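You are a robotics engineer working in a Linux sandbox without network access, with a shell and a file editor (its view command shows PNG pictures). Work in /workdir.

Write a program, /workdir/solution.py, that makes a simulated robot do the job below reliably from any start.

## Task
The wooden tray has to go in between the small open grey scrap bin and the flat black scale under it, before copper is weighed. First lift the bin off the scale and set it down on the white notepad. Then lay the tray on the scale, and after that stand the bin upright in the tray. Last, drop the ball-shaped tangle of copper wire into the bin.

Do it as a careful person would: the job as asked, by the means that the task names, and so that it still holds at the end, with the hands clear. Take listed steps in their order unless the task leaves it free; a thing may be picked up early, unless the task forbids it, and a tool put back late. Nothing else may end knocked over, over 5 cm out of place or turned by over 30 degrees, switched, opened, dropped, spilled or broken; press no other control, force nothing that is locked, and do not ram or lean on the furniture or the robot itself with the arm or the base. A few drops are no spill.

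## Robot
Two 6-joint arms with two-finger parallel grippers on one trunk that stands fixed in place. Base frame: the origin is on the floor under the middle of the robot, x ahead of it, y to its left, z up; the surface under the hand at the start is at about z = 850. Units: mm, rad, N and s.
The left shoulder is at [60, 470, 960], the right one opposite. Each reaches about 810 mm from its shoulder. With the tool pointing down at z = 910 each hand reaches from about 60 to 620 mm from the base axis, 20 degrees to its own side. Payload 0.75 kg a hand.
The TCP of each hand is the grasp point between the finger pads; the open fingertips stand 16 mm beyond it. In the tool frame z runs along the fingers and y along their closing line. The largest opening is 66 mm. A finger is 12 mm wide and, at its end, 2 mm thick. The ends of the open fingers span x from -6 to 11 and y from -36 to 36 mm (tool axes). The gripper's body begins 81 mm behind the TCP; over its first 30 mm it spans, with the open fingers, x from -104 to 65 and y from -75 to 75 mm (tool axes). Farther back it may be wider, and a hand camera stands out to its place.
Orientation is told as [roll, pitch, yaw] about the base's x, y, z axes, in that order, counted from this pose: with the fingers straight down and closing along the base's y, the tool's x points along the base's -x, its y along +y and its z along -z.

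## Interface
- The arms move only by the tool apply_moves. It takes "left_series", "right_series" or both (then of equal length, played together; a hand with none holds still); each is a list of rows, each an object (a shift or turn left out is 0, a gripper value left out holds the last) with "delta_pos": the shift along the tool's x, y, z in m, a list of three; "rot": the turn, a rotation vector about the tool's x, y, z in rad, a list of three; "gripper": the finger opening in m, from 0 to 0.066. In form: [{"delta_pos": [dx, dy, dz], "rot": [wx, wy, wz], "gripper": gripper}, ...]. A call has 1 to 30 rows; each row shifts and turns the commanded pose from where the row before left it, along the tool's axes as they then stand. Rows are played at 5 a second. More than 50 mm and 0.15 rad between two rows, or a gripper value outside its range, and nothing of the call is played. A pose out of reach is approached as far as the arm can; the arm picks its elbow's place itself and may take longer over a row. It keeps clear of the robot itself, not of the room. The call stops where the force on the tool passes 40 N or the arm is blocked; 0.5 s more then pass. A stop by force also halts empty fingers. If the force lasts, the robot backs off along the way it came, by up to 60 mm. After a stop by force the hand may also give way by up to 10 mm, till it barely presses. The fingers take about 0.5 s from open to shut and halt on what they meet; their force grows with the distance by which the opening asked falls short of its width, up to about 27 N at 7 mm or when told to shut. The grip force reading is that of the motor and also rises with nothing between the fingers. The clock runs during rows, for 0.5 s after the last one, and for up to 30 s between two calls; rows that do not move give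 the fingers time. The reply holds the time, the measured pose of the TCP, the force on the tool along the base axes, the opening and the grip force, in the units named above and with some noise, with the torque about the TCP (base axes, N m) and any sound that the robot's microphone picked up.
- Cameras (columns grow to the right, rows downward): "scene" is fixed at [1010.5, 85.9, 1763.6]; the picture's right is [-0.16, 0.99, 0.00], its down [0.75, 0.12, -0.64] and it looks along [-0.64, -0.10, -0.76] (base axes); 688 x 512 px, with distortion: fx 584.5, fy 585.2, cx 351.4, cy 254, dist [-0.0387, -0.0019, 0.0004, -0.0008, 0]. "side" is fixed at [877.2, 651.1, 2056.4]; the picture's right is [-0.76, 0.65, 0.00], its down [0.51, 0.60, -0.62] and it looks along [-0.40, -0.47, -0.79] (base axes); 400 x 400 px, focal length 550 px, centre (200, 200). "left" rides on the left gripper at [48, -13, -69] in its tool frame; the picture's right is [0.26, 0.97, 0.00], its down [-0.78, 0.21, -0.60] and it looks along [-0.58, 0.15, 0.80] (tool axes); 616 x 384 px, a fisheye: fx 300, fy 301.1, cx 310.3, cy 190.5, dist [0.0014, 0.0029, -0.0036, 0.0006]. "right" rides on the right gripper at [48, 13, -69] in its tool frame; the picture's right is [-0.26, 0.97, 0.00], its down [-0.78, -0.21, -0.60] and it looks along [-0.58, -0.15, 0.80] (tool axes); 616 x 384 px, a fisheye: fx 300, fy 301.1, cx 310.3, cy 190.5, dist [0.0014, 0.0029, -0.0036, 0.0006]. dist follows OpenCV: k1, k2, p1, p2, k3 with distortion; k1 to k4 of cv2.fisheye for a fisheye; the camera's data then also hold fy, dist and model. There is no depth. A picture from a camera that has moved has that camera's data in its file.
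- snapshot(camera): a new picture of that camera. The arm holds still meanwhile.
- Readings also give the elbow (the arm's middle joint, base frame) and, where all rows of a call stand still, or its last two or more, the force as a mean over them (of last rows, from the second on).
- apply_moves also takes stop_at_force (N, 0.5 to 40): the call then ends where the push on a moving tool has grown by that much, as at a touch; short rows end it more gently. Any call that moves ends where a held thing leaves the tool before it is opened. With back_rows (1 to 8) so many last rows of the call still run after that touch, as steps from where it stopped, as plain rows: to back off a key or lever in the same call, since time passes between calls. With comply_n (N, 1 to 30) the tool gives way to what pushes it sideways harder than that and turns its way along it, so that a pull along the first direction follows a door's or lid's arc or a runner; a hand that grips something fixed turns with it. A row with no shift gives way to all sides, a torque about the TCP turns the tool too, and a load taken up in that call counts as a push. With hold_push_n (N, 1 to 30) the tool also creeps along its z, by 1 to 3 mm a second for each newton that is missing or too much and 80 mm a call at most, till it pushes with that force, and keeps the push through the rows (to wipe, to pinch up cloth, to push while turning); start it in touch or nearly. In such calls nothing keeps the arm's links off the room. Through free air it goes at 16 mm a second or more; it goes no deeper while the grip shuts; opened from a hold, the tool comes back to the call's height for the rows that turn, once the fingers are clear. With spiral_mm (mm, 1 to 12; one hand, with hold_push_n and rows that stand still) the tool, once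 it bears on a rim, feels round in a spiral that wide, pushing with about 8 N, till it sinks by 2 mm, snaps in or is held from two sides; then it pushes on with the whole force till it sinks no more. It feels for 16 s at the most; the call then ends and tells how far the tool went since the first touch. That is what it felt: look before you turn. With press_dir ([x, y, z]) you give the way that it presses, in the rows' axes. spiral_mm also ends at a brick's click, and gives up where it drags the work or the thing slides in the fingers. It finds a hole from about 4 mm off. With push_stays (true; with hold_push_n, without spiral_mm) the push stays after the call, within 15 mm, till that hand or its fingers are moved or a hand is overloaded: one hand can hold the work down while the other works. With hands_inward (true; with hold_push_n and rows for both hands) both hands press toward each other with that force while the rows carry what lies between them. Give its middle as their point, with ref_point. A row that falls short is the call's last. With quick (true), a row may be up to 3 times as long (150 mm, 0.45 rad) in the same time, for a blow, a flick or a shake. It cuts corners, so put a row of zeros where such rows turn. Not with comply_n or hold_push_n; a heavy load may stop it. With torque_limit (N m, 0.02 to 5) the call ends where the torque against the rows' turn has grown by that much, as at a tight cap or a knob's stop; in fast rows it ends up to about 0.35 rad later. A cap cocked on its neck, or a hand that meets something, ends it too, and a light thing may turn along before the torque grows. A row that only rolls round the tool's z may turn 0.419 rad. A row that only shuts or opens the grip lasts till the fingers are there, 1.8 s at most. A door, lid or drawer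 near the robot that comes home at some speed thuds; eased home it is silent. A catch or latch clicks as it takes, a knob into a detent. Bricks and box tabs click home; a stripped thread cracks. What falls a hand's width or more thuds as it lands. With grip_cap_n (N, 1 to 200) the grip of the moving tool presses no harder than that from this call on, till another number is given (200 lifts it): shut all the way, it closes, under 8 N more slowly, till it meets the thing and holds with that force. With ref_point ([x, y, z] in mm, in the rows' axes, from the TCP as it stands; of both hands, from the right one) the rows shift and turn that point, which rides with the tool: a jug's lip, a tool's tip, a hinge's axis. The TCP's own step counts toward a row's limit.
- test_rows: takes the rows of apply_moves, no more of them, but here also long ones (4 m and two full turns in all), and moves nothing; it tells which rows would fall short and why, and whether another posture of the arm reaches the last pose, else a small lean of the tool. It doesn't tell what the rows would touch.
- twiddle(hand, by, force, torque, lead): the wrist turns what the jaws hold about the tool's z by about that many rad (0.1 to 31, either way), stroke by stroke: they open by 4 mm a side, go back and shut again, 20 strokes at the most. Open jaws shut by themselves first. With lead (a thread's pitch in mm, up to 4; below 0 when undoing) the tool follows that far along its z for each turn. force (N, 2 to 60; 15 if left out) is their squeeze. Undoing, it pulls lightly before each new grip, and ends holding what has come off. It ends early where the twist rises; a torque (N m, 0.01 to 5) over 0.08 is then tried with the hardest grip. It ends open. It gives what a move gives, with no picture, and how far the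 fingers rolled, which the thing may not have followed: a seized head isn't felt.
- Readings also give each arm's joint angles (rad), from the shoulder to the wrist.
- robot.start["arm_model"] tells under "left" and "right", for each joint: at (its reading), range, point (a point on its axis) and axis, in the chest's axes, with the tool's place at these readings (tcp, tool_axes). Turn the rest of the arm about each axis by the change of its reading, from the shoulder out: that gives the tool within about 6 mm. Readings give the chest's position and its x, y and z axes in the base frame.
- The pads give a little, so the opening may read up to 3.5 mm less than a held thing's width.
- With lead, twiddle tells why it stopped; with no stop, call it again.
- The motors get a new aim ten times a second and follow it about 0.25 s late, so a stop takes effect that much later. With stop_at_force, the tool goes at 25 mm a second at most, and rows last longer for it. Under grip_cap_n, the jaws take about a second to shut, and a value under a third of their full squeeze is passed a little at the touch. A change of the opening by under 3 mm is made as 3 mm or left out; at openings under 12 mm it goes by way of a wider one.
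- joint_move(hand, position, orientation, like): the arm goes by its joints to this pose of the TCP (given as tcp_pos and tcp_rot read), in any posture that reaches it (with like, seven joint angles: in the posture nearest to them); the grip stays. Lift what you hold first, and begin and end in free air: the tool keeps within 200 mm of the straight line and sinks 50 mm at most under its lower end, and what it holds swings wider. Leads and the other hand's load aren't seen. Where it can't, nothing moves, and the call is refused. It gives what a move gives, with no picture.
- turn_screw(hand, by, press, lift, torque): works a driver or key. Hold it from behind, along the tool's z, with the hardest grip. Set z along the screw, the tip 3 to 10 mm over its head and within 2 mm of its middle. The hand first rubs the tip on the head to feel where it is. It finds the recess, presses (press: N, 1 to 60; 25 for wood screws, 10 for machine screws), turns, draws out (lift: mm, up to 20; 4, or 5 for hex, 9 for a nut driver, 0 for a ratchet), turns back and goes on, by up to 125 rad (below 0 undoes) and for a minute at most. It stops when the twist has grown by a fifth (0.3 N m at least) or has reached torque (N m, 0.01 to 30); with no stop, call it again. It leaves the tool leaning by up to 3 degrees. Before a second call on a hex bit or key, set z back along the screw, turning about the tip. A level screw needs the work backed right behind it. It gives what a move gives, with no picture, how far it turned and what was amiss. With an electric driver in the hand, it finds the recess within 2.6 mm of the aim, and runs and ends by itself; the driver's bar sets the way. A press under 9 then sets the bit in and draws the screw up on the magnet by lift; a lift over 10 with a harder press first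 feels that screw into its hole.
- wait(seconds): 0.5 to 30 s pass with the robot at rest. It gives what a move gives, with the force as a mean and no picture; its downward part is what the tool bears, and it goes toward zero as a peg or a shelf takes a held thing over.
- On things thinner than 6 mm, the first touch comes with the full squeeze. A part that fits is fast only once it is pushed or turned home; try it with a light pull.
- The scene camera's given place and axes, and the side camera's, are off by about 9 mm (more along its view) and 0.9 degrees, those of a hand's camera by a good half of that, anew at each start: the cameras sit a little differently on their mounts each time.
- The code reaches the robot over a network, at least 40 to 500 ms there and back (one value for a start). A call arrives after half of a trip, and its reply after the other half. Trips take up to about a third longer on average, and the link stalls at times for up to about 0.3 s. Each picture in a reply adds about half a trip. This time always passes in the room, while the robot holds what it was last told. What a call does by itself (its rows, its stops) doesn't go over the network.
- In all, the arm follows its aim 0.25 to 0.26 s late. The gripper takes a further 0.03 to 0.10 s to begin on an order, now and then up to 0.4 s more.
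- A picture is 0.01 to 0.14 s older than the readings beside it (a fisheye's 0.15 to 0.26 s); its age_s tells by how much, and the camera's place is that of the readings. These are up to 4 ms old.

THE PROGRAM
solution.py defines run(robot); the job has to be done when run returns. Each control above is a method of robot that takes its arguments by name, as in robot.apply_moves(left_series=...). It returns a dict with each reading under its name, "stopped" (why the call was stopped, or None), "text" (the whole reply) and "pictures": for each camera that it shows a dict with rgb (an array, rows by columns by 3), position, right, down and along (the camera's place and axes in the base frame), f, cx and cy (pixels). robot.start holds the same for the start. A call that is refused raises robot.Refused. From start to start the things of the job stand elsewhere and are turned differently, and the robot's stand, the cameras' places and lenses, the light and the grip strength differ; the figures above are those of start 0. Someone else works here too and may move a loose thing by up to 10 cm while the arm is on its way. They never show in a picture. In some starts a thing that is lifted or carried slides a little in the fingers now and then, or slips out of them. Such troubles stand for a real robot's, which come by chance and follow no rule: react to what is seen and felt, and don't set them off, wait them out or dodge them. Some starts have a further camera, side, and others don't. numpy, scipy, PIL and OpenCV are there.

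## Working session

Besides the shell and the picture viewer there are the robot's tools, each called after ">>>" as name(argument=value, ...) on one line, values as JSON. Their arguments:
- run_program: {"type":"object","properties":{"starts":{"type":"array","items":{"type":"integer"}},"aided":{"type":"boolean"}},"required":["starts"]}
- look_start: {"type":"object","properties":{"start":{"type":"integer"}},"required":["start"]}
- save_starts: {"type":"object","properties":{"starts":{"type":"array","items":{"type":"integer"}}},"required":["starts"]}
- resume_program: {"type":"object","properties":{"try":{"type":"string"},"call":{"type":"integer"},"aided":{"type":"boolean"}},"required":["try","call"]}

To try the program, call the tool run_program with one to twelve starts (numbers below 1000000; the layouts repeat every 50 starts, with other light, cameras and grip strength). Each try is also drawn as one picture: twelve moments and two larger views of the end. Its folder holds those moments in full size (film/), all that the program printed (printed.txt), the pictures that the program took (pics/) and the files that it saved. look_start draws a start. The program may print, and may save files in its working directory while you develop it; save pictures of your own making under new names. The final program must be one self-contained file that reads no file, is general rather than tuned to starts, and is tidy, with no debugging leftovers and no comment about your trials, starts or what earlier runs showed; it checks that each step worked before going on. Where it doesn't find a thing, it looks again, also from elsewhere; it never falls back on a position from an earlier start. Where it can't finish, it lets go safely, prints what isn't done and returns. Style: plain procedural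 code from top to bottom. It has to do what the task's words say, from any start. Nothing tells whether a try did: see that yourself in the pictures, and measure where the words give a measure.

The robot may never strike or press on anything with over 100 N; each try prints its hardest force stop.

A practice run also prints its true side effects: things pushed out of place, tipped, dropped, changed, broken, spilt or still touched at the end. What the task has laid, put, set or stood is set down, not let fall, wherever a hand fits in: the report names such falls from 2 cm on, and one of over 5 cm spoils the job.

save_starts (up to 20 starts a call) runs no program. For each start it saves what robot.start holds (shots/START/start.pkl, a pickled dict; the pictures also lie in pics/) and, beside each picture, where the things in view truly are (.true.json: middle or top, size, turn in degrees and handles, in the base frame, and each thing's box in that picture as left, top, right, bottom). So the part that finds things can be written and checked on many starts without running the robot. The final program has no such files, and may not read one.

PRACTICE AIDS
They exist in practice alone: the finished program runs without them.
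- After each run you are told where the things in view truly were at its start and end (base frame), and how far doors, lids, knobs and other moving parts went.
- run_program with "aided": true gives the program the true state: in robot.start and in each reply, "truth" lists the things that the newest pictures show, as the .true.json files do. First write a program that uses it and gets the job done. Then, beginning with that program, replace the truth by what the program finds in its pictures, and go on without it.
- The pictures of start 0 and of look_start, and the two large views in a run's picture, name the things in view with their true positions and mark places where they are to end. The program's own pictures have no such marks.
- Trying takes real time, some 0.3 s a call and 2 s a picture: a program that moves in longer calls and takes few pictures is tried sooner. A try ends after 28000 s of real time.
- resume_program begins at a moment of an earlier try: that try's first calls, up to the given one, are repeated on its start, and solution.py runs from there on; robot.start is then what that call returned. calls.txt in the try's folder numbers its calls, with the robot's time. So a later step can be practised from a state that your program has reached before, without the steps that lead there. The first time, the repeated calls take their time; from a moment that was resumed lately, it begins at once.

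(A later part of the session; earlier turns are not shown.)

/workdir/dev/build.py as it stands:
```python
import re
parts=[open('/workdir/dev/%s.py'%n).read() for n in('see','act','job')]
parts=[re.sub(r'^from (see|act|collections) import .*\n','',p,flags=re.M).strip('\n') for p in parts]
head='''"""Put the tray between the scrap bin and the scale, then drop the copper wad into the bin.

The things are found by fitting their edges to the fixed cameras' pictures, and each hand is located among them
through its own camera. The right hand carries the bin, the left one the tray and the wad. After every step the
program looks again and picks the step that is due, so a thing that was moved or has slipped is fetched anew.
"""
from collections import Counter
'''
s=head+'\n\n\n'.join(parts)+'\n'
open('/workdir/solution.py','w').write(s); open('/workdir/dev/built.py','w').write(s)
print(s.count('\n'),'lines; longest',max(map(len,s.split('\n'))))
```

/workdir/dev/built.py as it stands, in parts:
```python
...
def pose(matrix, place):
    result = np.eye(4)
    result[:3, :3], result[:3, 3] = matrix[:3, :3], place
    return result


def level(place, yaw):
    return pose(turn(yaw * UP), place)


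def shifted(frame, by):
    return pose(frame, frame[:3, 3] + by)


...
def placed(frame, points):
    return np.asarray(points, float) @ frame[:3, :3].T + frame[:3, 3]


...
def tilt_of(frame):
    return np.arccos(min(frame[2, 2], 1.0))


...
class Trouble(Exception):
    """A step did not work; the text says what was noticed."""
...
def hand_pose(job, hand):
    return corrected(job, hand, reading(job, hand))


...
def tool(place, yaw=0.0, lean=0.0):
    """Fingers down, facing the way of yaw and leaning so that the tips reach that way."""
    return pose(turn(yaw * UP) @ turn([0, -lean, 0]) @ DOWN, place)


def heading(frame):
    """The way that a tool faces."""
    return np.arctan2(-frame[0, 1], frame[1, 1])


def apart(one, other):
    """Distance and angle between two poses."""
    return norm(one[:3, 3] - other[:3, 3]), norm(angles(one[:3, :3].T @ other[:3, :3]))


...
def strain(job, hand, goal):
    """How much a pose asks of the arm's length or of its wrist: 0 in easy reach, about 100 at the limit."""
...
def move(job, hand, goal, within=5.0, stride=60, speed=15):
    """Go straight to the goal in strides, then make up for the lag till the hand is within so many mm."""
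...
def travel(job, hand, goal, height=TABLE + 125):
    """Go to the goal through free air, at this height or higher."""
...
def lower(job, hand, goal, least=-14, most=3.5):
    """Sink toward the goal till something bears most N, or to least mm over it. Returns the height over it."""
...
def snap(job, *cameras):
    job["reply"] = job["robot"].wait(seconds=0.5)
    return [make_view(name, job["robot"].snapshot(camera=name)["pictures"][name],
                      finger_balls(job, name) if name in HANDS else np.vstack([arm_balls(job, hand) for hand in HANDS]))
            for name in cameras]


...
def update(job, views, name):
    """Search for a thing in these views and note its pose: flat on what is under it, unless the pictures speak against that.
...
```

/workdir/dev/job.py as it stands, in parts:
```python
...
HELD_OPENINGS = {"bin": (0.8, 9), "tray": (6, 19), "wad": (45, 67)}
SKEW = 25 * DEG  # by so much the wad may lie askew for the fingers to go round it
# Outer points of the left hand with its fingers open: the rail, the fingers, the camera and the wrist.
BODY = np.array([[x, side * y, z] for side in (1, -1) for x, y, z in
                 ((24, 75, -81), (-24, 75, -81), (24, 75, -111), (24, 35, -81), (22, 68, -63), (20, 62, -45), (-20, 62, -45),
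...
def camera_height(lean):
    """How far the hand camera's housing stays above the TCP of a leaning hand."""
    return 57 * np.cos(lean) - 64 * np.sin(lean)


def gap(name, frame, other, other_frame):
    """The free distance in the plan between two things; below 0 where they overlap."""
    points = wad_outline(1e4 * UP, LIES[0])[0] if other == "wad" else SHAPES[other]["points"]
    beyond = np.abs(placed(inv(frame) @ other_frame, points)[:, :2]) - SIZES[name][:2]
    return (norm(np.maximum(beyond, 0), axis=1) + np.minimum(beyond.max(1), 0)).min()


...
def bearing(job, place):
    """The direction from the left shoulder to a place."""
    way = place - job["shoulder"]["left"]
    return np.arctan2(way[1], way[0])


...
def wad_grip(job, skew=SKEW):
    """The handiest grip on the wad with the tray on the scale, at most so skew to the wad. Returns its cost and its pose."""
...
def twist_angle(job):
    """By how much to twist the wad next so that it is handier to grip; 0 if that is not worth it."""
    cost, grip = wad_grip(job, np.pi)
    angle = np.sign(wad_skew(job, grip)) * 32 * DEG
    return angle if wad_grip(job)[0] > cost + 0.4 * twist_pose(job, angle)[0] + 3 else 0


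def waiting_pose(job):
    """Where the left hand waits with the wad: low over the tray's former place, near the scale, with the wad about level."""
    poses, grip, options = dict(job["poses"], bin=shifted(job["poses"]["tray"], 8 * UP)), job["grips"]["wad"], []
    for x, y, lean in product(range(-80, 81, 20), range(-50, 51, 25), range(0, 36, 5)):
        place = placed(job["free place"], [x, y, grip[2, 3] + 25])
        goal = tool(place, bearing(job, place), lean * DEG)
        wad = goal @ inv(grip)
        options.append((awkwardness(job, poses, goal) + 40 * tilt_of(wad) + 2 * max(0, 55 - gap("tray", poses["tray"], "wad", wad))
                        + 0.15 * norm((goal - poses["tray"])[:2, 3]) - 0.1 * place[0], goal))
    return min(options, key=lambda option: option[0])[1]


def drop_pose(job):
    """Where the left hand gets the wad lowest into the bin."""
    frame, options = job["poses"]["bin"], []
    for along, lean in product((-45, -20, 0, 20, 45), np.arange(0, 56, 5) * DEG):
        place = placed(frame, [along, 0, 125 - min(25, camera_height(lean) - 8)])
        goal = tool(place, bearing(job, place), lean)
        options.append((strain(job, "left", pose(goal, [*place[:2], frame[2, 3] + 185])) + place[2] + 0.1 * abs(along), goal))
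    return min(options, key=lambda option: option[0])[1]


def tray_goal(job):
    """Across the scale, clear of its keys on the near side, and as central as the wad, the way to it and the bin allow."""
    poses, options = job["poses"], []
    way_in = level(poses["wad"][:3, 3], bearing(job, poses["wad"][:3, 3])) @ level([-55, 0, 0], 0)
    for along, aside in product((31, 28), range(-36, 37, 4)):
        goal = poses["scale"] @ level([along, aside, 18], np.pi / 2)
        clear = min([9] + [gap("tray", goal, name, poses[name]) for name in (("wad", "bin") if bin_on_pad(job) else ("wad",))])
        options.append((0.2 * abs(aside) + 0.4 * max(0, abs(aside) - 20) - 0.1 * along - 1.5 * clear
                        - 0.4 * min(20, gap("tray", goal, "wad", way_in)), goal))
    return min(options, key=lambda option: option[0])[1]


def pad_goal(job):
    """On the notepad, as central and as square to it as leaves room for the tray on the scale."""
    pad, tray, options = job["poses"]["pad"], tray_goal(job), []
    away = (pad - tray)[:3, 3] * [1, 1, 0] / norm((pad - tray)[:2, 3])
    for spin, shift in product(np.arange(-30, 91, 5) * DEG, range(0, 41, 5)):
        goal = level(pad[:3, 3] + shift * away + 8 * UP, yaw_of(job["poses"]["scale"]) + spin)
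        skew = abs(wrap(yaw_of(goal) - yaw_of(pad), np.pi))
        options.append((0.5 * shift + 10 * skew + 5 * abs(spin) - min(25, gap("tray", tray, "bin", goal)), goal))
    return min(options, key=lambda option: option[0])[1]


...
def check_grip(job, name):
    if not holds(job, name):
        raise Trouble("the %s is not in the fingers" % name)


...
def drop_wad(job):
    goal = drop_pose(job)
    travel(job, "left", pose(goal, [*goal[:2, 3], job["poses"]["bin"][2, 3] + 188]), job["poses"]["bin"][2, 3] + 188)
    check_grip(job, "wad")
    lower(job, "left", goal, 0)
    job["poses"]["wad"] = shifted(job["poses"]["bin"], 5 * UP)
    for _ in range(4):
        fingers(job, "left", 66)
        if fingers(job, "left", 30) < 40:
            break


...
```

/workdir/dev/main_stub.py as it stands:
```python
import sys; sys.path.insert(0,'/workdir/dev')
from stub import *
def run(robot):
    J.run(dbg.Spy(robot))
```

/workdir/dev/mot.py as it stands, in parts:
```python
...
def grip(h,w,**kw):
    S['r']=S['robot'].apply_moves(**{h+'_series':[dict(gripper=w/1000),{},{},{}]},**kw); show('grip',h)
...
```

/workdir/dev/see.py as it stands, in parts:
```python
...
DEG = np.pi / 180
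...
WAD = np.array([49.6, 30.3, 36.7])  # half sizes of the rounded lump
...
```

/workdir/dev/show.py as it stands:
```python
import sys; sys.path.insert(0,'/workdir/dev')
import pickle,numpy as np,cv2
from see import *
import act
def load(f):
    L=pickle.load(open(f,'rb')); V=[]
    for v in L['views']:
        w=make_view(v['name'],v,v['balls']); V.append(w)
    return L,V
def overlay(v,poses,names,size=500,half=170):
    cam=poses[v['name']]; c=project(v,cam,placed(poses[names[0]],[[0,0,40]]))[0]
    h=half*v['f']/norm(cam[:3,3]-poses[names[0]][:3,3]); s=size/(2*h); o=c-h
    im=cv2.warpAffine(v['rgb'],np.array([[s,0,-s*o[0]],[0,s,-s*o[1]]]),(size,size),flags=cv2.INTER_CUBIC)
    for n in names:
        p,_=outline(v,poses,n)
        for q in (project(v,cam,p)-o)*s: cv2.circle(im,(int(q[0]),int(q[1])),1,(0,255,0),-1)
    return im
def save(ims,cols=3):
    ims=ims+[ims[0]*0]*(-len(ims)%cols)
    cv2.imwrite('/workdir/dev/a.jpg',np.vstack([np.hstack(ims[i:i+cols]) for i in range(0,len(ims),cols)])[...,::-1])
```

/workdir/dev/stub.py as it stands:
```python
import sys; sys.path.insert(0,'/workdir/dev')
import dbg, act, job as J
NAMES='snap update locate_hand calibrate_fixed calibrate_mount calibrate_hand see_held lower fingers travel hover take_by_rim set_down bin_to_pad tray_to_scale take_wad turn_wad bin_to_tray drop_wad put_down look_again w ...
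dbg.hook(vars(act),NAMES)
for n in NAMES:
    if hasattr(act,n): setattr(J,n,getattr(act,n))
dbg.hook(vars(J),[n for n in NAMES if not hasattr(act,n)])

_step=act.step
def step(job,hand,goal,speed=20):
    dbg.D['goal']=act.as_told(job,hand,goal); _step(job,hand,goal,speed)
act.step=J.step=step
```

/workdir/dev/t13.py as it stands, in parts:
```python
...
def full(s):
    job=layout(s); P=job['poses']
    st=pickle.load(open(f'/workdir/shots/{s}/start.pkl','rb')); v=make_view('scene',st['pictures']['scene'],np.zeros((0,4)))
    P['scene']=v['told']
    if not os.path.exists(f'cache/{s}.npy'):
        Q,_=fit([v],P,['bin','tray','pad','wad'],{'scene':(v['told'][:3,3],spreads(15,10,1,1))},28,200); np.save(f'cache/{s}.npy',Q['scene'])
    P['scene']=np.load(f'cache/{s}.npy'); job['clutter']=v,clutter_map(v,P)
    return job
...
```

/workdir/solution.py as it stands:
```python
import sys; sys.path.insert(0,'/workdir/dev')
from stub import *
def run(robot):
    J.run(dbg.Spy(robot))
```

```bash
cd /workdir; cp dev/built.py solution.py; f=runs/040_start110/dbg.txt; n=$(grep -n "^> bin_to_tray" $f | head -1 | cut -d: -f1); sed -n "$((n+18)),$((n+130))p" $f | grep -v "snap\|> see_held\|> take_by" | cut -c1-140
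```

```text
  #196 t267.6 r n3 [ 308.7 -308.5  972.4] [  3.8 -29.3 144.7] cmd [-0.5  0.9 -4. ] miss [ 1.5 -0.1 -0.8] p0.9 g44.0/0 F[3 0 7]
  #197 t268.9 r n3 [ 306.4 -308.2  967.9] [  4.  -29.3 144.4] cmd [-1.5  0.1 -4. ] miss [-0.8  0.2 -0.5] p-0.1 g44.0/0 F[4 1 7]
< lower -1.8132767872396016
> fingers right 0
  #198 t270.6 r n4 [ 306.1 -308.1  967.4] [  4.  -29.3 144.9] cmd [0. 0. 0.] miss [-0.3  0.1 -0.5] p-0.5 g3.0/22 F[ 1 -1  5]
< fingers 3.0
  #199 t272.1 r n4 [ 306.4 -308.5  993.4] [  4.4 -29.  144.3] cmd [ 2.7  0.8 40.7] miss [ 0.1 -0.3 -2.3] p-20.8 g3.0/22 F[ -1   0 -13]
  #200 t273.8 r n5 [ 305.7 -309.  1023.2] [  4.3 -28.9 144.4] cmd [ 0.  -0.1 30.4] miss [-0.7 -0.4 -0.6] p-22.1 g3.0/22 F[  0   1 -13]
< see_held [ -1.2 -71.9 104.2]  | bin [ 353.8 -246.6  973.9] y-29.6 t3.4 (e [-0.2  0.3  1. ] -0 T3)
> hover bin [ 402.9 -144.2  912.3] 12
  #205 t277.8 r n5 [ 313.6 -281.2 1022.8] [  4.9 -28.9 138.2] cmd [  9.2  31.5 -11.2] miss [ 0.6 -2.8 -0.8] p-3.4 g3.0/22 F[-14  -7  -8]
  #206 t279.5 r n5 [ 320.5 -248.1 1022.9] [  4.  -28.  132.7] cmd [ 6.9 32.9  0.3] miss [ 0.   0.2 -0.2] p-2.6 g3.0/22 F[-14  -8  -8]
  #207 t281.4 r n5 [ 328.6 -218.1 1022.8] [  3.8 -27.4 127.3] cmd [ 7.6 29.9 -0.7] miss [0.5 0.1 0.6] p-2.3 g3.0/22 F[-14  -9  -8]
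  #208 t283.1 r n5 [ 335.6 -187.6 1021.5] [  3.6 -27.  121.3] cmd [ 7.  30.1 -1.3] miss [0.  0.4 0. ] p-2.6 g3.0/22 F[-13 -10  -8]
< see_held [ -1.5 -71.3 106.1]  | bin [ 404.3 -142.   974.5] y-53.6 t2.0 (e [-1.4  0.3 -0.4] -0 T2)
< update True  | tray [479.3  14.4 883. ] y91.1 t0.0 (e [0.3 0.9 0.1] 0 T0)
> set_down bin [479.3  14.4 876. ] 38 3
> hover bin [479.3  14.4 914. ] 3
  #213 t289.3 r n5 [ 345.  -154.2 1021.9] [  3.5 -26.4 115.1] cmd [10.2 32.7  0. ] miss [-1.1  0.3  0.1] p-3.1 g3.0/22 F[-13 -11  -8]
  #214 t291.1 r n5 [ 357.4 -122.5 1020.5] [  3.3 -26.  110. ] cmd [11.8 31.8 -0.9] miss [ 0.6 -0.1 -0.5] p-2.9 g3.0/22 F[-14 -12  -9]
  #215 t292.8 r n5 [ 367.5  -91.1 1020.8] [  2.4 -26.  104.2] cmd [10.2 32.3 -0.2] miss [-0.1 -0.9  0.5] p-1.4 g3.0/22 F[-15 -13  -8]
  #216 t294.5 r n5 [ 379.1  -56.5 1019.3] [  2.5 -25.5  98.4] cmd [11.  33.2 -1.3] miss [ 0.6  1.4 -0.2] p-1.3 g3.0/22 F[-15 -16  -9]
  #217 t296.3 r n5 [ 390.1  -24.8 1018.9] [  1.1 -25.1  92.9] cmd [10.4 30.7 -0.5] miss [0.6 1.  0.1] p-2.2 g3.0/22 F[-18 -19 -12]
  #218 t298.0 r n5 [ 401.2    6.2 1018. ] [  1.2 -25.   86.8] cmd [10.5 31.1 -1. ] miss [ 0.6 -0.1  0.1] p-1.8 g3.0/22 F[-20 -23 -13]
< see_held [ -2.9 -71.6 106.6]  | bin [479.8  13.9 977.4] y-88.8 t0.2 (e [ 0.8  0.3 -0.6] -0 T0)
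> lower right [407.7  15.9 982.6]
  #223 t301.9 r n5 [ 400.6    6.4 1003.9] [  1.5 -24.7  86.1] cmd [-3.1 -2.6  3.3] miss [-0.5 -0.8 -2.3] p-10.6 g3.0/22 F[19 20  3]
  #224 t303.6 r n5 [400.6   7.2 992.7] [  1.2 -25.   86.8] cmd [  0.5   0.9 -12. ] miss [-0.5 -0.1  0.8] p-10.2 g3.0/22 F[17 20  3]
  #225 t305.1 r n4 [399.7   8.6 984.1] [  1.4 -25.6  86.9] cmd [ 0.4  0.1 -7.8] miss [-1.3  1.3  0.2] p-10.8 g3.0/22 F[18 20  2]
  #226 t306.4 r n3 [400.7   8.3 981.9] [  1.3 -25.7  86.8] cmd [  1.5  -0.9 -22. ] miss [-0.3  0.9  1.8] p-2.2 g3.0/22 F[-5 -4 -2]
  #227 t307.7 r n3 [400.8   8.  981.5] [  1.4 -25.7  86.7] cmd [-0.3 -1.5 -5.6] miss [-0.2  0.6  3.6] p1.6 g3.0/22 F[5 7 9]
  #228 t309.0 r n3 [400.9   8.2 981.4] [  1.4 -26.   86.6] cmd [ 0.2 -0.6 -4. ] miss [-0.1  0.8  3.9] p4.8 g3.0/22 F[ 3  2 10]
  #229 t309.9 r n1 [399.9   4.9 982.8] [  1.9 -24.7  86.4] cmd [ 0.   0.  12.1] miss [ -1.   -3.3 -10.7] p-1.4 g3.0/21 F[-18 -20  -9]
< lower 1.53347534958084
< see_held [ -2.5 -71.8 109.7]  | bin [479.   11.9 939.1] y-88.8 t0.7 (e [ 0.9  0.4 -0.8] -0 T1)
> fingers right 34
  #234 t313.9 r n4 [401.    5.4 984.3] [  1.8 -24.8  86.4] cmd [0. 0. 0.] miss [0.9 0.5 1.3] p-1.3 g33.7/0 F[-15 -16  -7]
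< fingers 33.7
> fingers right 34
  #235 t315.4 r n4 [401.2   5.5 984.5] [  1.7 -24.8  86.5] cmd [0. 0. 0.] miss [0.2 0.1 0.2] p-1.8 g33.7/0 F[-6 -6 -2]
< fingers 33.7
  #236 t316.7 r n3 [ 400.6   -0.8 1007.1] [  1.7 -24.9  86.7] cmd [-1.1 -7.5 42.8] miss [-0.1  0.5 -2.4] p-10.5 g33.7/0 F[-2 -1 -9]
  #237 t318.0 r n3 [ 400.3   -7.5 1033.6] [  2.  -24.6  86.4] cmd [-0.4 -7.2 27.4] miss [ 0.1  0.5 -0.9] p-9.9 g33.7/0 F[-2 -2 -9]
  #238 t319.3 r n3 [ 399.3  -14.8 1059.6] [  1.2 -24.9  86.5] cmd [-0.6 -7.4 25.8] miss [-0.4  0.1  0.2] p-10.3 g33.7/0 F[ -2  -2 -10]
> travel right [ 290. -310. 1130.]
  #239 t321.2 r n6 [ 360.7 -116.3 1088.3] [  4.3 -18.3  55.4] cmd [ -39.9 -102.5   18.3] miss [ 0.1 -0.3  6.2] p-12.1 g33.7/0 F[13 14  5]
  #240 t323.1 r n6 [ 318.9 -216.2 1106.3] [  3.6 -10.6  24.7] cmd [ -40.7 -100.5   15.6] miss [-1.2  0.5  2.1] p-12.7 g33.7/0 F[ 9 11  7]
  #241 t325.1 r n6 [ 279.  -318.8 1129.6] [-1.  -5.2 -4.9] cmd [ -39.3 -101.    21.1] miss [-0.6 -1.6  2.2] p-17.2 g33.7/0 F[9 8 6]
< update True  | bin [479.2  11.7 938.8] y-88.9 t0.0 (e [0.2 1.2 0.9] -1 T0)
< update True  | tray [479.4  14.4 883. ] y91.1 t0.0 (e [0.4 0.9 0.1] 0 T0)
> drop_wad
> travel left [ 478.4   56.7 1064. ] 1063.9999999932438
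  #245 t332.6 l n4 [405.5 285.2 988.9] [ -2.1 -34.2 -25.4] cmd [ 1.3 -0.7 82.3] miss [-0.6 -0.1 -1.5] p-12.9 g59.6/22 F[  1   0 -11]
  #246 t334.1 l n4 [ 406.1  284.7 1061.3] [ -2.1 -34.2 -25.3] cmd [ 0.4 -0.8 73.8] miss [ 0.2  0.3 -1.4] p-13.2 g59.6/21 F[  2  -1 -10]
  #247 t335.9 l n5 [ 440.8  171.5 1061.2] [ -2.  -34.6 -33.7] cmd [  35.6 -115.   -14.6] miss [ 1.8  0.4 -0.8] p-1.9 g59.2/21 F[-12  10  -9]
  #248 t337.8 l n5 [ 474.3   61.  1065. ] [ -1.8 -35.2 -42.4] cmd [  30.6 -113.7    1.1] miss [2.9 3.1 2.5] p1.1 g59.2/21 F[-15  18  -8]
> lower left [478.4  56.7 999. ] 0
  #249 t339.5 l n5 [ 471.8   58.3 1050.6] [ -1.8 -34.9 -42.8] cmd [ -5.2  -1.3 -13.2] miss [ 0.8  0.5 -2.4] p-0.3 g59.6/21 F[ 9 -5  9]
  #250 t341.2 l n5 [ 471.1   59.3 1044.4] [ -2.2 -35.2 -42.8] cmd [-2.4  1.2  3.7] miss [0.1 1.4 5.8] p-4.5 g59.6/21 F[ 14 -11   8]
  #251 t342.9 l n5 [ 471.3   58.4 1036. ] [ -2.6 -35.6 -42.1] cmd [  0.6  -2.  -18.9] miss [0.2 0.5 3.6] p-0.0 g59.6/22 F[ 8 -2  7]
  #252 t344.6 l n5 [ 471.    58.8 1029. ] [ -2.4 -35.4 -42.2] cmd [ -0.1  -0.4 -12. ] miss [-0.2  0.8  5. ] p2.1 g59.6/21 F[5 1 8]
  #253 t346.3 l n5 [ 471.4   58.4 1017.4] [ -2.2 -35.2 -42.4] cmd [  0.1  -0.8 -12. ] miss [0.3 0.4 0.4] p0.3 g59.6/22 F[2 4 4]
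  #254 t348.1 l n5 [ 469.4   55.4 1005.3] [ -2.1 -35.3 -42.9] cmd [ -0.2  -0.3 -12. ] miss [-1.8 -2.7 -0.1] p1.6 g59.6/21 F[ 3 -1  7]
  #255 t349.4 l n3 [ 468.8   55.9 1000.8] [ -2.5 -35.  -42.8] cmd [ 1.8  2.8 -4. ] miss [-2.4 -2.3 -0.5] p1.6 g59.6/21 F[ 2 -2  7]
  #256 t350.6 l n3 [468.8  56.  996.2] [ -2.4 -34.6 -42.7] cmd [ 2.4  2.3 -4. ] miss [-2.4 -2.2 -0.6] p0.1 g59.6/22 F[ 3 -3  6]
< lower -1.538436279439452
> fingers left 66
  #257 t352.3 l n4 [469.1  55.9 994.7] [ -2.4 -34.7 -42.7] cmd [0. 0. 0.] miss [ 0.3 -0.1 -1.5] p-0.1 g65.9/0 F[ 2 -2  5]
< fingers 65.9
> fingers left 30
  #258 t354.0 l n4 [469.   55.4 994.3] [ -2.4 -34.8 -42.7] cmd [0. 0. 0.] miss [-0.1 -0.5 -0.4] p0.5 g30.0/0 F[ 4 -4  7]
< fingers 30.0
> fingers left 34
  #259 t355.6 l n4 [468.6  56.3 993.4] [ -2.4 -34.4 -42.7] cmd [0. 0. 0.] miss [-0.4  0.9 -0.9] p-0.6 g34.0/0 F[-9 10 -2]
< fingers 34.0
  #260 t356.9 l n3 [ 462.2   62.8 1013. ] [ -2.1 -34.1 -43. ] cmd [-7.3  7.2 43.7] miss [-0.5  0.7 -4.7] p-11.1 g34.0/0 F[  0   0 -10]
  #261 t358.2 l n3 [ 457.5   68.  1042. ] [ -2.4 -35.1 -42.5] cmd [-5.5  4.9 29. ] miss [0.8 0.3 0. ] p-9.9 g34.0/0 F[-2  0 -9]
  #262 t359.6 l n3 [ 450.8   73.8 1066.5] [ -2.5 -34.8 -42.5] cmd [-6.7  5.4 24.2] miss [0.  0.4 0.3] p-11.1 g34.0/0 F[  0   0 -10]
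> travel left [ 290.  310. 1130.]
  #263 t361.3 l n5 [ 392.5  151.7 1090.2] [ -5.2 -25.6 -27.4] cmd [-57.9  81.   15. ] miss [-2.3 -1.2  3. ] p-11.2 g34.0/0 F[ 12 -12   5]
  #264 t363.0 l n5 [ 336.9  231.5 1111. ] [ -4.2 -16.5 -13. ] cmd [-54.   80.2  17.6] miss [-1.6 -0.4  3.2] p-12.2 g34.0/0 F[  9 -10   7]
  #265 t364.7 l n5 [ 282.7  311.8 1130.9] [-1.4 -7.6  1.1] cmd [-54.4  79.2  17.5] miss [0.2 1.1 2.4] p-15.8 g34.0/0 F[ 8 -8  7]
> travel right [ 290. -310. 1130.]
> wad_in_bin .
< wad_in_bin False
< update True  | bin [ 483.7 -112.2  938.8] y-99.4 t0.0 (e [1.3 1.3 3.9] -0 T3)
< update True  | tray [ 484.9 -105.5  871.3] y80.5 t5.9 (e [ 1.5  0.9 -8.6] -0 T3)
< update True  | wad [678.8 235.1 886. ] y-169.9 t0.0 (e [0.2 0.3 6.1] 88 T90)
> bin_to_pad
> fingers right 44
  #269 t375.3 r n4 [ 276.4 -322.3 1130.9] [-0.8 -5.4 -5.4] cmd [0. 0. 0.] miss [-0.1 -0.1  0.4] p-9.7 g43.7/0 F[ 0  2 -1]
< fingers 43.7
> travel right [ 412.7 -100.3 1032. ] 975.0
  #270 t377.1 r n5 [ 317.7 -253.9 1094.7] [ 0.5 -5.7 20.6] cmd [ 43.6  74.1 -36.7] miss [ 0.1 -3.8 -2.7] p-0.5 g43.7/0 F[-10  -8  -8]
  #271 t379.0 r n6 [ 360.6 -178.1 1064.3] [ 1.9 -8.2 47.9] cmd [ 42.3  74.6 -30.9] miss [0.6 1.2 0.5] p0.9 g43.7/0 F[-11 -11  -6]
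  #272 t380.7 r n5 [ 402.7 -105.9 1030.4] [  3.  -10.4  74.7] cmd [ 41.9  70.1 -34.1] miss [0.2 2.1 0.2] p-0.5 g43.7/0 F[-15 -16  -9]
< update True  | bin [ 482.  -113.1  927.2] y-99.8 t0.0 (e [-0.5  0.4 -7.7] -0 T3)
< hand right True [ 9.2  7.6 -4.9] [ 2.2 -3.3  5.2] by [ 0.3 -0.8 -6.2]
> lower right [ 411.  -100.8  965.4] 0
  #277 t386.9 r n5 [ 399.9 -107.8 1017.1] [ 3.2 -9.2 75. ] cmd [-4.  -7.6  0.4] miss [-1.9  0.6 -0.7] p-10.5 g43.7/0 F[18 17  6]
  #278 t388.7 r n5 [ 402.1 -109.2 1009.5] [ 2.5 -9.  74.5] cmd [  1.9  -0.5 -12.9] miss [ 0.4 -0.9  4.4] p-7.0 g43.7/0 F[14 13  6]
```

View /workdir/runs/040_start110/film.png

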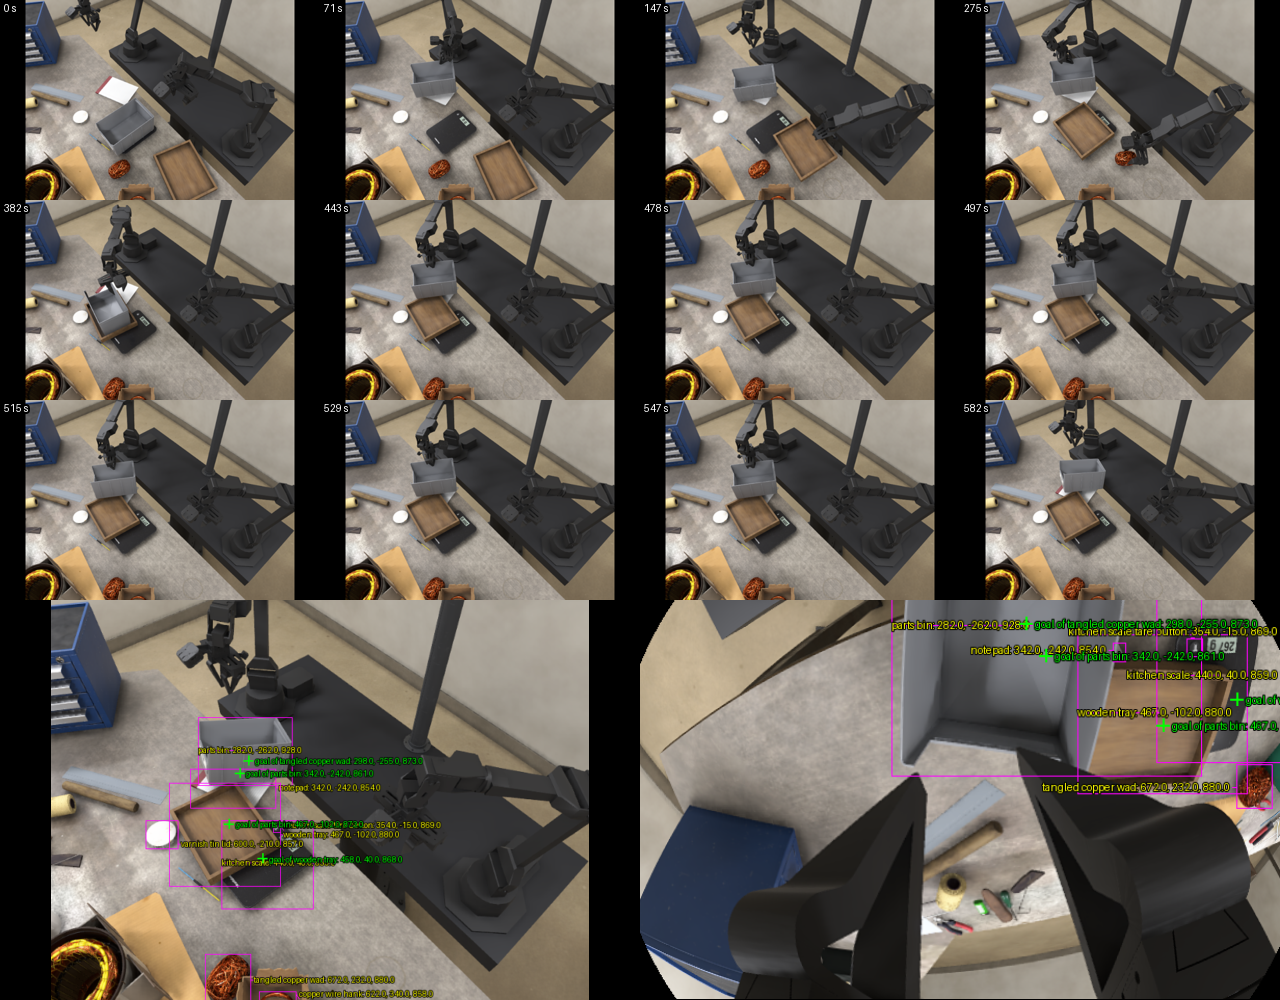

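```bash
cd /workdir/dev; cat > t34.py <<'E'
from show import *
import glob
np.set_printoptions(precision=0,suppress=True,linewidth=200)
for d in sorted(sum([glob.glob(f'/workdir/runs/{p}*') for p in sys.argv[1:]],[])):
    o=[]
    for f in sorted(glob.glob(d+'/look*.pkl'))[-16:]:
        L=pickle.load(open(f,'rb')); job=L['job']
        if 'wad' in job.get('grips',{}) and 'wad' in L['truth']:
            t=L['truth']['wad']; H=act.hand_pose(job,'left'); o.append((H[2,3]-t.get('foot_top_z',[0])[0],t['tilt'],job['grips']['wad'][2,3]))
    if o: print(d.split('/')[-1][9:],'grip%.0f'%o[0][2],'hang%.0f/%.0f'%(o[0][0],o[-1][0]),'t%d/%d'%(o[0][1],o[-1][1]),end=' | ')
E
python3 t34.py 032_ 039_ 040_; ls ../runs/040_start110/film
```

```text
26 grip48 hang69/69 t19/20 | 27 grip43 hang70/70 t35/36 | 28 grip40 hang50/50 t10/10 | 29 grip42 hang46/47 t5/6 | 30 grip42 hang56/57 t15/15 | 33 grip49 hang58/58 t11/11 | 34 grip42 hang56/57 t15/16 | 35 grip38 hang49/50 t10/11 | 36 grip52 hang56/56 t4/4 | 38 grip44 hang58/59 t14/15 | 39 grip45 hang46/45 t1/0 | 68 grip47 hang53/54 t5/6 | 103 grip49 hang53/55 t5/6 | 104 grip45 hang65/65 t20/20 | 105 grip46 hang47/47 t0/0 | 106 grip46 hang57/59 t11/12 | 110 grip51 hang52/52 t1/1 | 111 grip44 hang59/61 t15/16 | 112 grip49 hang49/49 t0/1 | 114 grip46 hang67/69 t20/22 | 118 grip47 hang53/53 t5/5 | 122 grip48 hang67/68 t15/16 | 131 grip51 hang51/53 t0/2 | 132 grip49 hang85/85 t50/52 | 00_0s.png
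01_71s.png
02_147s.png
03_275s.png
04_382s.png
05_443s.png
06_478s.png
07_497s.png
08_515s.png
09_529s.png
10_547s.png
11_582s.png
```

```bash
cd /workdir/dev; cat > t34.py <<'E'
from show import *
import glob
np.set_printoptions(precision=0,suppress=True,linewidth=200)
for d in sorted(sum([glob.glob(f'/workdir/runs/{p}*') for p in sys.argv[1:]],[])):
    o=[]
    for f in sorted(glob.glob(d+'/look*.pkl'))[14:]:
        L=pickle.load(open(f,'rb')); job=L['job']
        if 'wad' in job.get('grips',{}) and 'wad' in L['truth']:
            t=L['truth']['wad']; H=act.hand_pose(job,'left'); a=t['tilt']*DEG
            low=t['centre'][2]-norm([WAD[0]*np.sin(a),WAD[2]*np.cos(a)],1.56); o.append((H[2,3]-low,t['tilt'],job['grips']['wad'][2,3],np.degrees(np.arccos(-H[2,2])),low-850))
    if o: print(d.split('/')[-1][9:],'grip%.0f'%o[0][2],'hang%.0f/%.0f'%(o[0][0],o[-1][0]),'t%d/%d'%(o[0][1],o[-1][1]),'L%.0f low%.0f'%o[-1][3:],end=' | ')
E
python3 t34.py 032_ 039_ 040_; grep -n "hand left\|^> take_wad" ../runs/040_start110/dbg.txt | head; grep -A22 "^> take_wad" ../runs/040_start110/dbg.txt | tail -12 | cut -c1-140;  grep -A34 "^> take_wad" ../runs/040_start110/dbg.txt | tail -12 | cut -c1-140
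```

```text
26 grip48 hang58/58 t19/20 L29 low8 | 27 grip43 hang56/55 t35/36 L9 low5 | 28 grip40 hang43/44 t10/10 L34 low15 | 29 grip42 hang44/44 t5/6 L34 low17 | 30 grip42 hang47/48 t15/15 L34 low12 | 33 grip49 hang52/52 t11/11 L34 low15 | 34 grip42 hang47/48 t15/16 L34 low13 | 35 grip38 hang43/42 t10/11 L34 low13 | 36 grip52 hang54/53 t4/4 L34 low16 | 38 grip44 hang50/50 t14/15 L34 low13 | 39 grip45 hang46/46 t1/0 L29 low18 | 68 grip47 hang50/49 t5/6 L34 low16 | 103 grip49 hang50/51 t5/6 L34 low15 | 104 grip45 hang54/55 t20/20 L34 low10 | 105 grip46 hang47/47 t0/0 L29 low18 | 106 grip46 hang51/51 t11/12 L34 low13 | 110 grip51 hang51/52 t1/1 L34 low17 | 111 grip44 hang50/51 t15/16 L34 low10 | 112 grip49 hang49/49 t0/1 L34 low18 | 114 grip46 hang56/57 t20/22 L34 low6 | 118 grip47 hang49/49 t5/5 L34 low17 | 122 grip48 hang59/59 t15/16 L34 low6 | 131 grip51 hang51/52 t0/2 L34 low17 | 132 grip49 hang67/68 t50/52 L1 low-0 | 110 grip50 hang61/60 t7/7 L34 low9 | 9:> calibrate_hand left
15:< hand left True [ 5.2 -1.   1.4] [ 0.8 -1.3 -1.4] by [ 5.2 -1.   1.4]
123:< hand left True [3.6 1.3 0.5] [ 0.8 -0.4 -2.2] by [0.3 0.6 1.1]
200:> take_wad
212:< hand left True [ 7.  -1.   2.7] [ 1.7 -0.4 -1. ] by [ 2.8  1.2 -0.9]
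< update True  | wad [610.9 178.1 886. ] y174.2 t0.0 (e [-0.3  0.1  0.1] 1 T0)
< hand left True [ 7.  -1.   2.7] [ 1.7 -0.4 -1. ] by [ 2.8  1.2 -0.9]
  #161 t207.9 l n2 [596.2 179.1 946.9] [ -2.  -34.4   9. ] cmd [-3.4 -0.7 20.1] miss [ 0.3  0.8 -0.3] p-8.9 g65.9/0 F[ 21 -17   1]
> lower left [602.9 177.2 899.9] 0 8
  #162 t209.7 l n5 [597.3 179.4 939. ] [ -1.7 -34.8   8.3] cmd [ -1.4   0.  -34.2] miss [1.4 1.  4.1] p1.7 g65.9/0 F[ 4 -2  7]
  #163 t211.4 l n5 [596.4 178.6 926.9] [ -1.9 -34.3   8.6] cmd [ -1.4  -0.9 -12. ] miss [ 0.5  0.1 -0.1] p1.1 g65.9/0 F[ 1 -2  5]
  #164 t213.1 l n5 [595.4 178.  914.6] [ -2.2 -34.1   8.8] cmd [ -0.5  -0.  -12. ] miss [-0.5 -0.6 -0.3] p1.5 g65.9/0 F[ 5 -3  6]
  #165 t214.8 l n5 [596.6 178.6 902.2] [ -2.3 -34.6   9. ] cmd [  0.5   0.6 -12. ] miss [ 0.7 -0.  -0.4] p1.5 g65.9/0 F[ 5 -2  6]
  #166 t216.1 l n3 [595.9 179.3 898.3] [ -2.  -34.7   8.6] cmd [-0.7  0.2 -4. ] miss [0.  0.5 0.1] p1.3 g65.9/0 F[ 3 -2  6]
  #167 t217.0 l n1 [595.1 179.9 897.3] [ -1.8 -34.4   8.6] cmd [-0.   0.   3.5] miss [-0.8  0.6 -4.5] p-1.0 g65.9/0 F[-3  3  2]
< lower 0.9922851012314595
> fingers left 0
  #168 t218.7 l n4 [594.2 180.4 897.1] [ -1.3 -34.1   8.1] cmd [0. 0. 0.] miss [-0.9  0.5 -0.2] p-0.0 g59.6/23 F[-2  1  3]
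< fingers 59.6
  #169 t220.4 l n4 [595.3 180.3 916.2] [ -1.4 -34.3   8.4] cmd [ 3.1 -2.2 49.1] miss [ 1.1 -0.1 -0.9] p-11.5 g59.6/22 F[ -1   1 -10]
  #170 t222.0 l n4 [593.6 181.3 938.5] [ -1.3 -38.6   8.4] cmd [-3.7  2.2 16.6] miss [-1.1  1.  -0.6] p-10.1 g59.6/22 F[ 20 -15  -2]
  #171 t223.5 l n4 [593.2 180.4 962. ] [ -1.6 -44.1   8.3] cmd [ 0.7 -0.8 23.3] miss [-1.1 -0.1  0.2] p-9.7 g59.6/22 F[ 18 -14  -2]
  #172 t225.2 l n5 [562.6 195.6 964.6] [ -1.4 -43.3   2.7] cmd [-31.   17.2  -0. ] miss [ 0.4 -2.   2.6] p-10.5 g59.6/22 F[ 15 -14  -2]
  #173 t226.9 l n5 [530.9 215.2 963.7] [ -1.  -41.   -3.5] cmd [-31.3  19.6  -2.4] miss [-0.4  0.   1.5] p-10.1 g59.6/22 F[ 14 -12  -2]
  #174 t228.6 l n5 [501.5 233.  964.4] [ -0.8 -39.8  -9.5] cmd [-30.5  17.3  -1.2] miss [1.1 0.5 1.9] p-11.0 g59.6/22 F[ 14 -12  -2]
  #175 t230.3 l n5 [469.6 250.3 963.9] [ -1.7 -38.  -14.6] cmd [-31.9  16.8  -1.7] miss [0.  0.5 1.2] p-10.6 g59.6/22 F[ 13 -10  -1]
  #176 t232.1 l n5 [438.  266.1 963.3] [ -1.6 -37.1 -20.1] cmd [-30.9  16.7  -0.9] miss [-0.7 -0.9  0.3] p-11.9 g59.6/22 F[ 13 -11  -2]
  #177 t233.8 l n5 [409.9 283.6 965.3] [ -2.5 -35.5 -25.2] cmd [-30.1  18.1  -0.1] miss [ 2.  -0.6  2.1] p-12.7 g59.6/22 F[12 -8 -3]
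  #178 t235.3 l n4 [407.7 285.4 944. ] [ -2.4 -35.  -25.4] cmd [ -1.5   0.5 -33.1] miss [-1.3  1.6 -0.5] p-1.0 g59.6/22 F[ 1 -2  6]
```

```bash
cd /workdir; python3 - <<'E'
p='/workdir/dev/job.py'; s=open(p).read()
def rep(old,new):
    global s
    assert s.count(old)==1,old; s=s.replace(old,new)
rep('''SKEW = 25 * DEG  # by so much the wad may lie askew for the fingers to go round it
''','''SKEW = 25 * DEG  # by so much the wad may lie askew for the fingers to go round it
OVER_BIN = 225  # the hand's height over the bin's underside at which even a wad that hangs low clears the rim
''')
rep('frame[2, 3] + 185]))','frame[2, 3] + OVER_BIN]))')
rep('''        place = placed(job["free place"], [x, y, grip[2, 3] + 25])
        goal = tool(place, bearing(job, place), lean * DEG)
        wad = goal @ inv(grip)
''','''        place = placed(job["free place"], [x, y, 0])
        goal = tool(place, bearing(job, place), lean * DEG)
        wad = goal @ inv(grip)
        lump = wad @ poses["lie"]
        goal[2, 3] += TABLE + 22 - lump[2, 3] + norm(WAD * lump[2, :3], WAD_ROUNDNESS)
''')
rep('''    goal = drop_pose(job)
    travel(job, "left", pose(goal, [*goal[:2, 3], job["poses"]["bin"][2, 3] + 188]), job["poses"]["bin"][2, 3] + 188)
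    check_grip(job, "wad")
''','''    goal, before = drop_pose(job), job["poses"]["bin"]
    height = before[2, 3] + OVER_BIN
    travel(job, "left", pose(goal, [*goal[:2, 3], height]), height)
    job["poses"]["wad"] = hand_pose(job, "left") @ inv(job["grips"]["wad"])
    if update(job, snap(job, *job["fixed"]), "bin") and apart(before, job["poses"]["bin"])[0] > 15:
        raise Trouble("the bin has been moved")
    check_grip(job, "wad")
''')
rep('''        options.append((0.5 * shift + 10 * skew + 5 * abs(spin) - min(25, gap("tray", tray, "bin", goal)), goal))
''','''        clear = min(25, gap("tray", tray, "bin", goal), gap("tray", job["poses"]["tray"], "bin", goal))
        options.append((0.5 * shift + 10 * skew + 5 * abs(spin) - clear, goal))
''')
open(p,'w').write(s)
E
cat > dev/t35.py <<'E'
from t13 import *
for s in range(40):
    job=full(s); P=job['poses']; job['free place']=P['tray']; P['bin']=pad_goal(job)
    for k in range(3):
        a=twist_angle(job)
        if not a: break
        P['wad']=P['wad']@level([0,0,0],a)
    P['tray']=tray_goal(job); g=wad_grip(job)[1]; job['grips']['wad']=G=inv(P['wad'])@g
    r=waiting_pose(job); w=r@inv(G); P['bin']=shifted(P['tray'],8*UP); d=drop_pose(job); top=pose(d,[*d[:2,3],P['bin'][2,3]+OVER_BIN])
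    L=lambda f:np.degrees(np.arccos(-f[2,2]))
    print('%d g%.0f w%.0f z%.0f t%.0f d%.0f z%.0f s%.0f'%(s,L(g),L(r),r[2,3]-850,tilt_of(w)/DEG,L(d),d[2,3]-P['bin'][2,3],strain(job,'left',top)),end=' | ')
E
cd dev; python3 t35.py
```

```text
0 g50 w35 z70 t15 d50 z145 s0 | 1 g45 w35 z68 t10 d55 z153 s4 | 2 g35 w35 z72 t0 d40 z130 s0 | 3 g35 w35 z72 t0 d50 z145 s3 | 4 g50 w35 z76 t15 d45 z138 s4 | 5 g25 w25 z74 t0 d40 z130 s4 | 6 g50 w35 z76 t15 d45 z138 s5 | 7 g35 w35 z67 t0 d55 z153 s12 | 8 g40 w35 z73 t5 d40 z130 s1 | 9 g40 w35 z73 t5 d45 z138 s3 | 10 g35 w30 z74 t5 d40 z130 s6 | 11 g40 w35 z73 t5 d55 z153 s9 | 12 g35 w35 z72 t0 d40 z130 s4 | 13 g45 w35 z74 t10 d45 z138 s3 | 14 g40 w35 z73 t5 d55 z153 s7 | 15 g40 w35 z67 t5 d40 z130 s3 | 16 g45 w35 z68 t10 d50 z145 s2 | 17 g50 w35 z76 t15 d45 z138 s3 | 18 g40 w5 z83 t35 d50 z145 s2 | 19 g40 w5 z83 t35 d50 z145 s2 | 20 g40 w35 z73 t5 d45 z138 s4 | 21 g35 w35 z72 t0 d35 z123 s6 | 22 g50 w35 z70 t15 d45 z138 s4 | 23 g35 w35 z72 t0 d40 z130 s1 | 24 g35 w35 z72 t0 d40 z130 s3 | 25 g30 w30 z73 t0 d35 z123 s6 | 26 g55 w10 z85 t45 d45 z138 s7 | 27 g45 w0 z79 t45 d50 z145 s1 | 28 g40 w35 z73 t5 d50 z145 s2 | 29 g40 w35 z73 t5 d40 z130 s2 | 30 g50 w35 z70 t15 d50 z145 s2 | 31 g25 w25 z67 t0 d45 z138 s7 | 32 g55 w35 z77 t20 d50 z145 s1 | 33 g40 w35 z73 t5 d50 z145 s0 | 34 g50 w35 z76 t15 d50 z145 s2 | 35 g45 w35 z68 t10 d55 z153 s7 | 36 g30 w30 z73 t0 d50 z145 s0 | 37 g55 w35 z77 t20 d55 z153 s23 | 38 g50 w35 z76 t15 d45 z138 s5 | 39 g40 w35 z73 t5 d40 z130 s0 | 
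```

```bash
cd /workdir; python3 - <<'E'
p='/workdir/dev/job.py'; s=open(p).read()
def rep(old,new):
    global s
    assert s.count(old)==1,old; s=s.replace(old,new)
a=s.index('def drop_pose('); b=s.index('def tray_goal(')
s=s[:a]+'''def drop_path(job):
    """The left hand's poses high over the bin, at its mouth, and where it gets the wad lowest into it."""
    frame, leans, options = job["poses"]["bin"], np.arange(0, 56, 5) * DEG, []
    for along, lean in product((-45, -20, 0, 20, 45), leans):
        place = placed(frame, [along, 0, 125 - min(25, camera_height(lean) - 8)])
        goal = tool(place, bearing(job, place), lean)
        mouth = pose(goal, placed(frame, [along, 0, 170]))
        options.append((strain(job, "left", mouth) + place[2] + 0.1 * abs(along), mouth, goal))
    _, mouth, goal = min(options, key=lambda option: option[0])
    overs = [tool([*goal[:2, 3], frame[2, 3] + OVER_BIN], heading(goal), lean) for lean in leans]
    return min(overs, key=lambda over: strain(job, "left", over) + 40 * apart(over, goal)[1]), mouth, goal


'''+s[b:]
rep('''    goal, before = drop_pose(job), job["poses"]["bin"]
    height = before[2, 3] + OVER_BIN
    travel(job, "left", pose(goal, [*goal[:2, 3], height]), height)
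''','''    (over, mouth, goal), before = drop_path(job), job["poses"]["bin"]
    travel(job, "left", over, over[2, 3])
''')
rep('''    check_grip(job, "wad")
    lower(job, "left", goal, 0)
''','''    check_grip(job, "wad")
    move(job, "left", mouth, 8)
    lower(job, "left", goal, 0)
''')
open(p,'w').write(s)
E
cd dev; sed -i "s/d=drop_pose(job); top=.*/top,mo,d=drop_path(job)/; s/print('%d g.*/print('%d o%.0f d%.0f z%.0f s%.0f,%.0f'%(s,L(top),L(d),d[2,3]-P['bin'][2,3],strain(job,'left',top),strain(job,'left',mo)),end=' | ')/" t35.py; python3 t35.py; cd ..; python3 dev/build.py; cp dev/main_stub.py solution.py
```

```text
0 o50 d40 z130 s0,4 | 1 o55 d50 z145 s4,0 | 2 o40 d30 z116 s0,2 | 3 o50 d40 z130 s3,7 | 4 o50 d35 z123 s0,7 | 5 o45 d35 z123 s0,0 | 6 o50 d40 z130 s0,0 | 7 o55 d55 z153 s12,1 | 8 o40 d30 z116 s1,4 | 9 o45 d35 z123 s3,6 | 10 o45 d35 z123 s0,0 | 11 o55 d50 z145 s9,5 | 12 o45 d35 z123 s0,0 | 13 o45 d35 z123 s3,6 | 14 o55 d50 z145 s7,2 | 15 o40 d30 z116 s3,6 | 16 o50 d40 z130 s2,5 | 17 o45 d35 z123 s3,6 | 18 o50 d40 z130 s2,6 | 19 o50 d40 z130 s2,6 | 20 o50 d40 z130 s0,0 | 21 o40 d30 z116 s0,0 | 22 o50 d35 z123 s0,7 | 23 o40 d30 z116 s1,4 | 24 o40 d30 z116 s3,7 | 25 o40 d30 z116 s0,0 | 26 o50 d40 z130 s0,2 | 27 o50 d40 z130 s1,4 | 28 o50 d40 z130 s2,6 | 29 o40 d30 z116 s2,6 | 30 o50 d40 z130 s2,5 | 31 o50 d40 z130 s0,3 | 32 o50 d40 z130 s1,4 | 33 o50 d40 z130 s0,4 | 34 o50 d40 z130 s2,5 | 35 o55 d50 z145 s7,2 | 36 o50 d40 z130 s0,4 | 37 o55 d55 z153 s23,12 | 38 o50 d40 z130 s0,0 | 39 o40 d30 z116 s0,2 | 1318 lines; longest 137
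```

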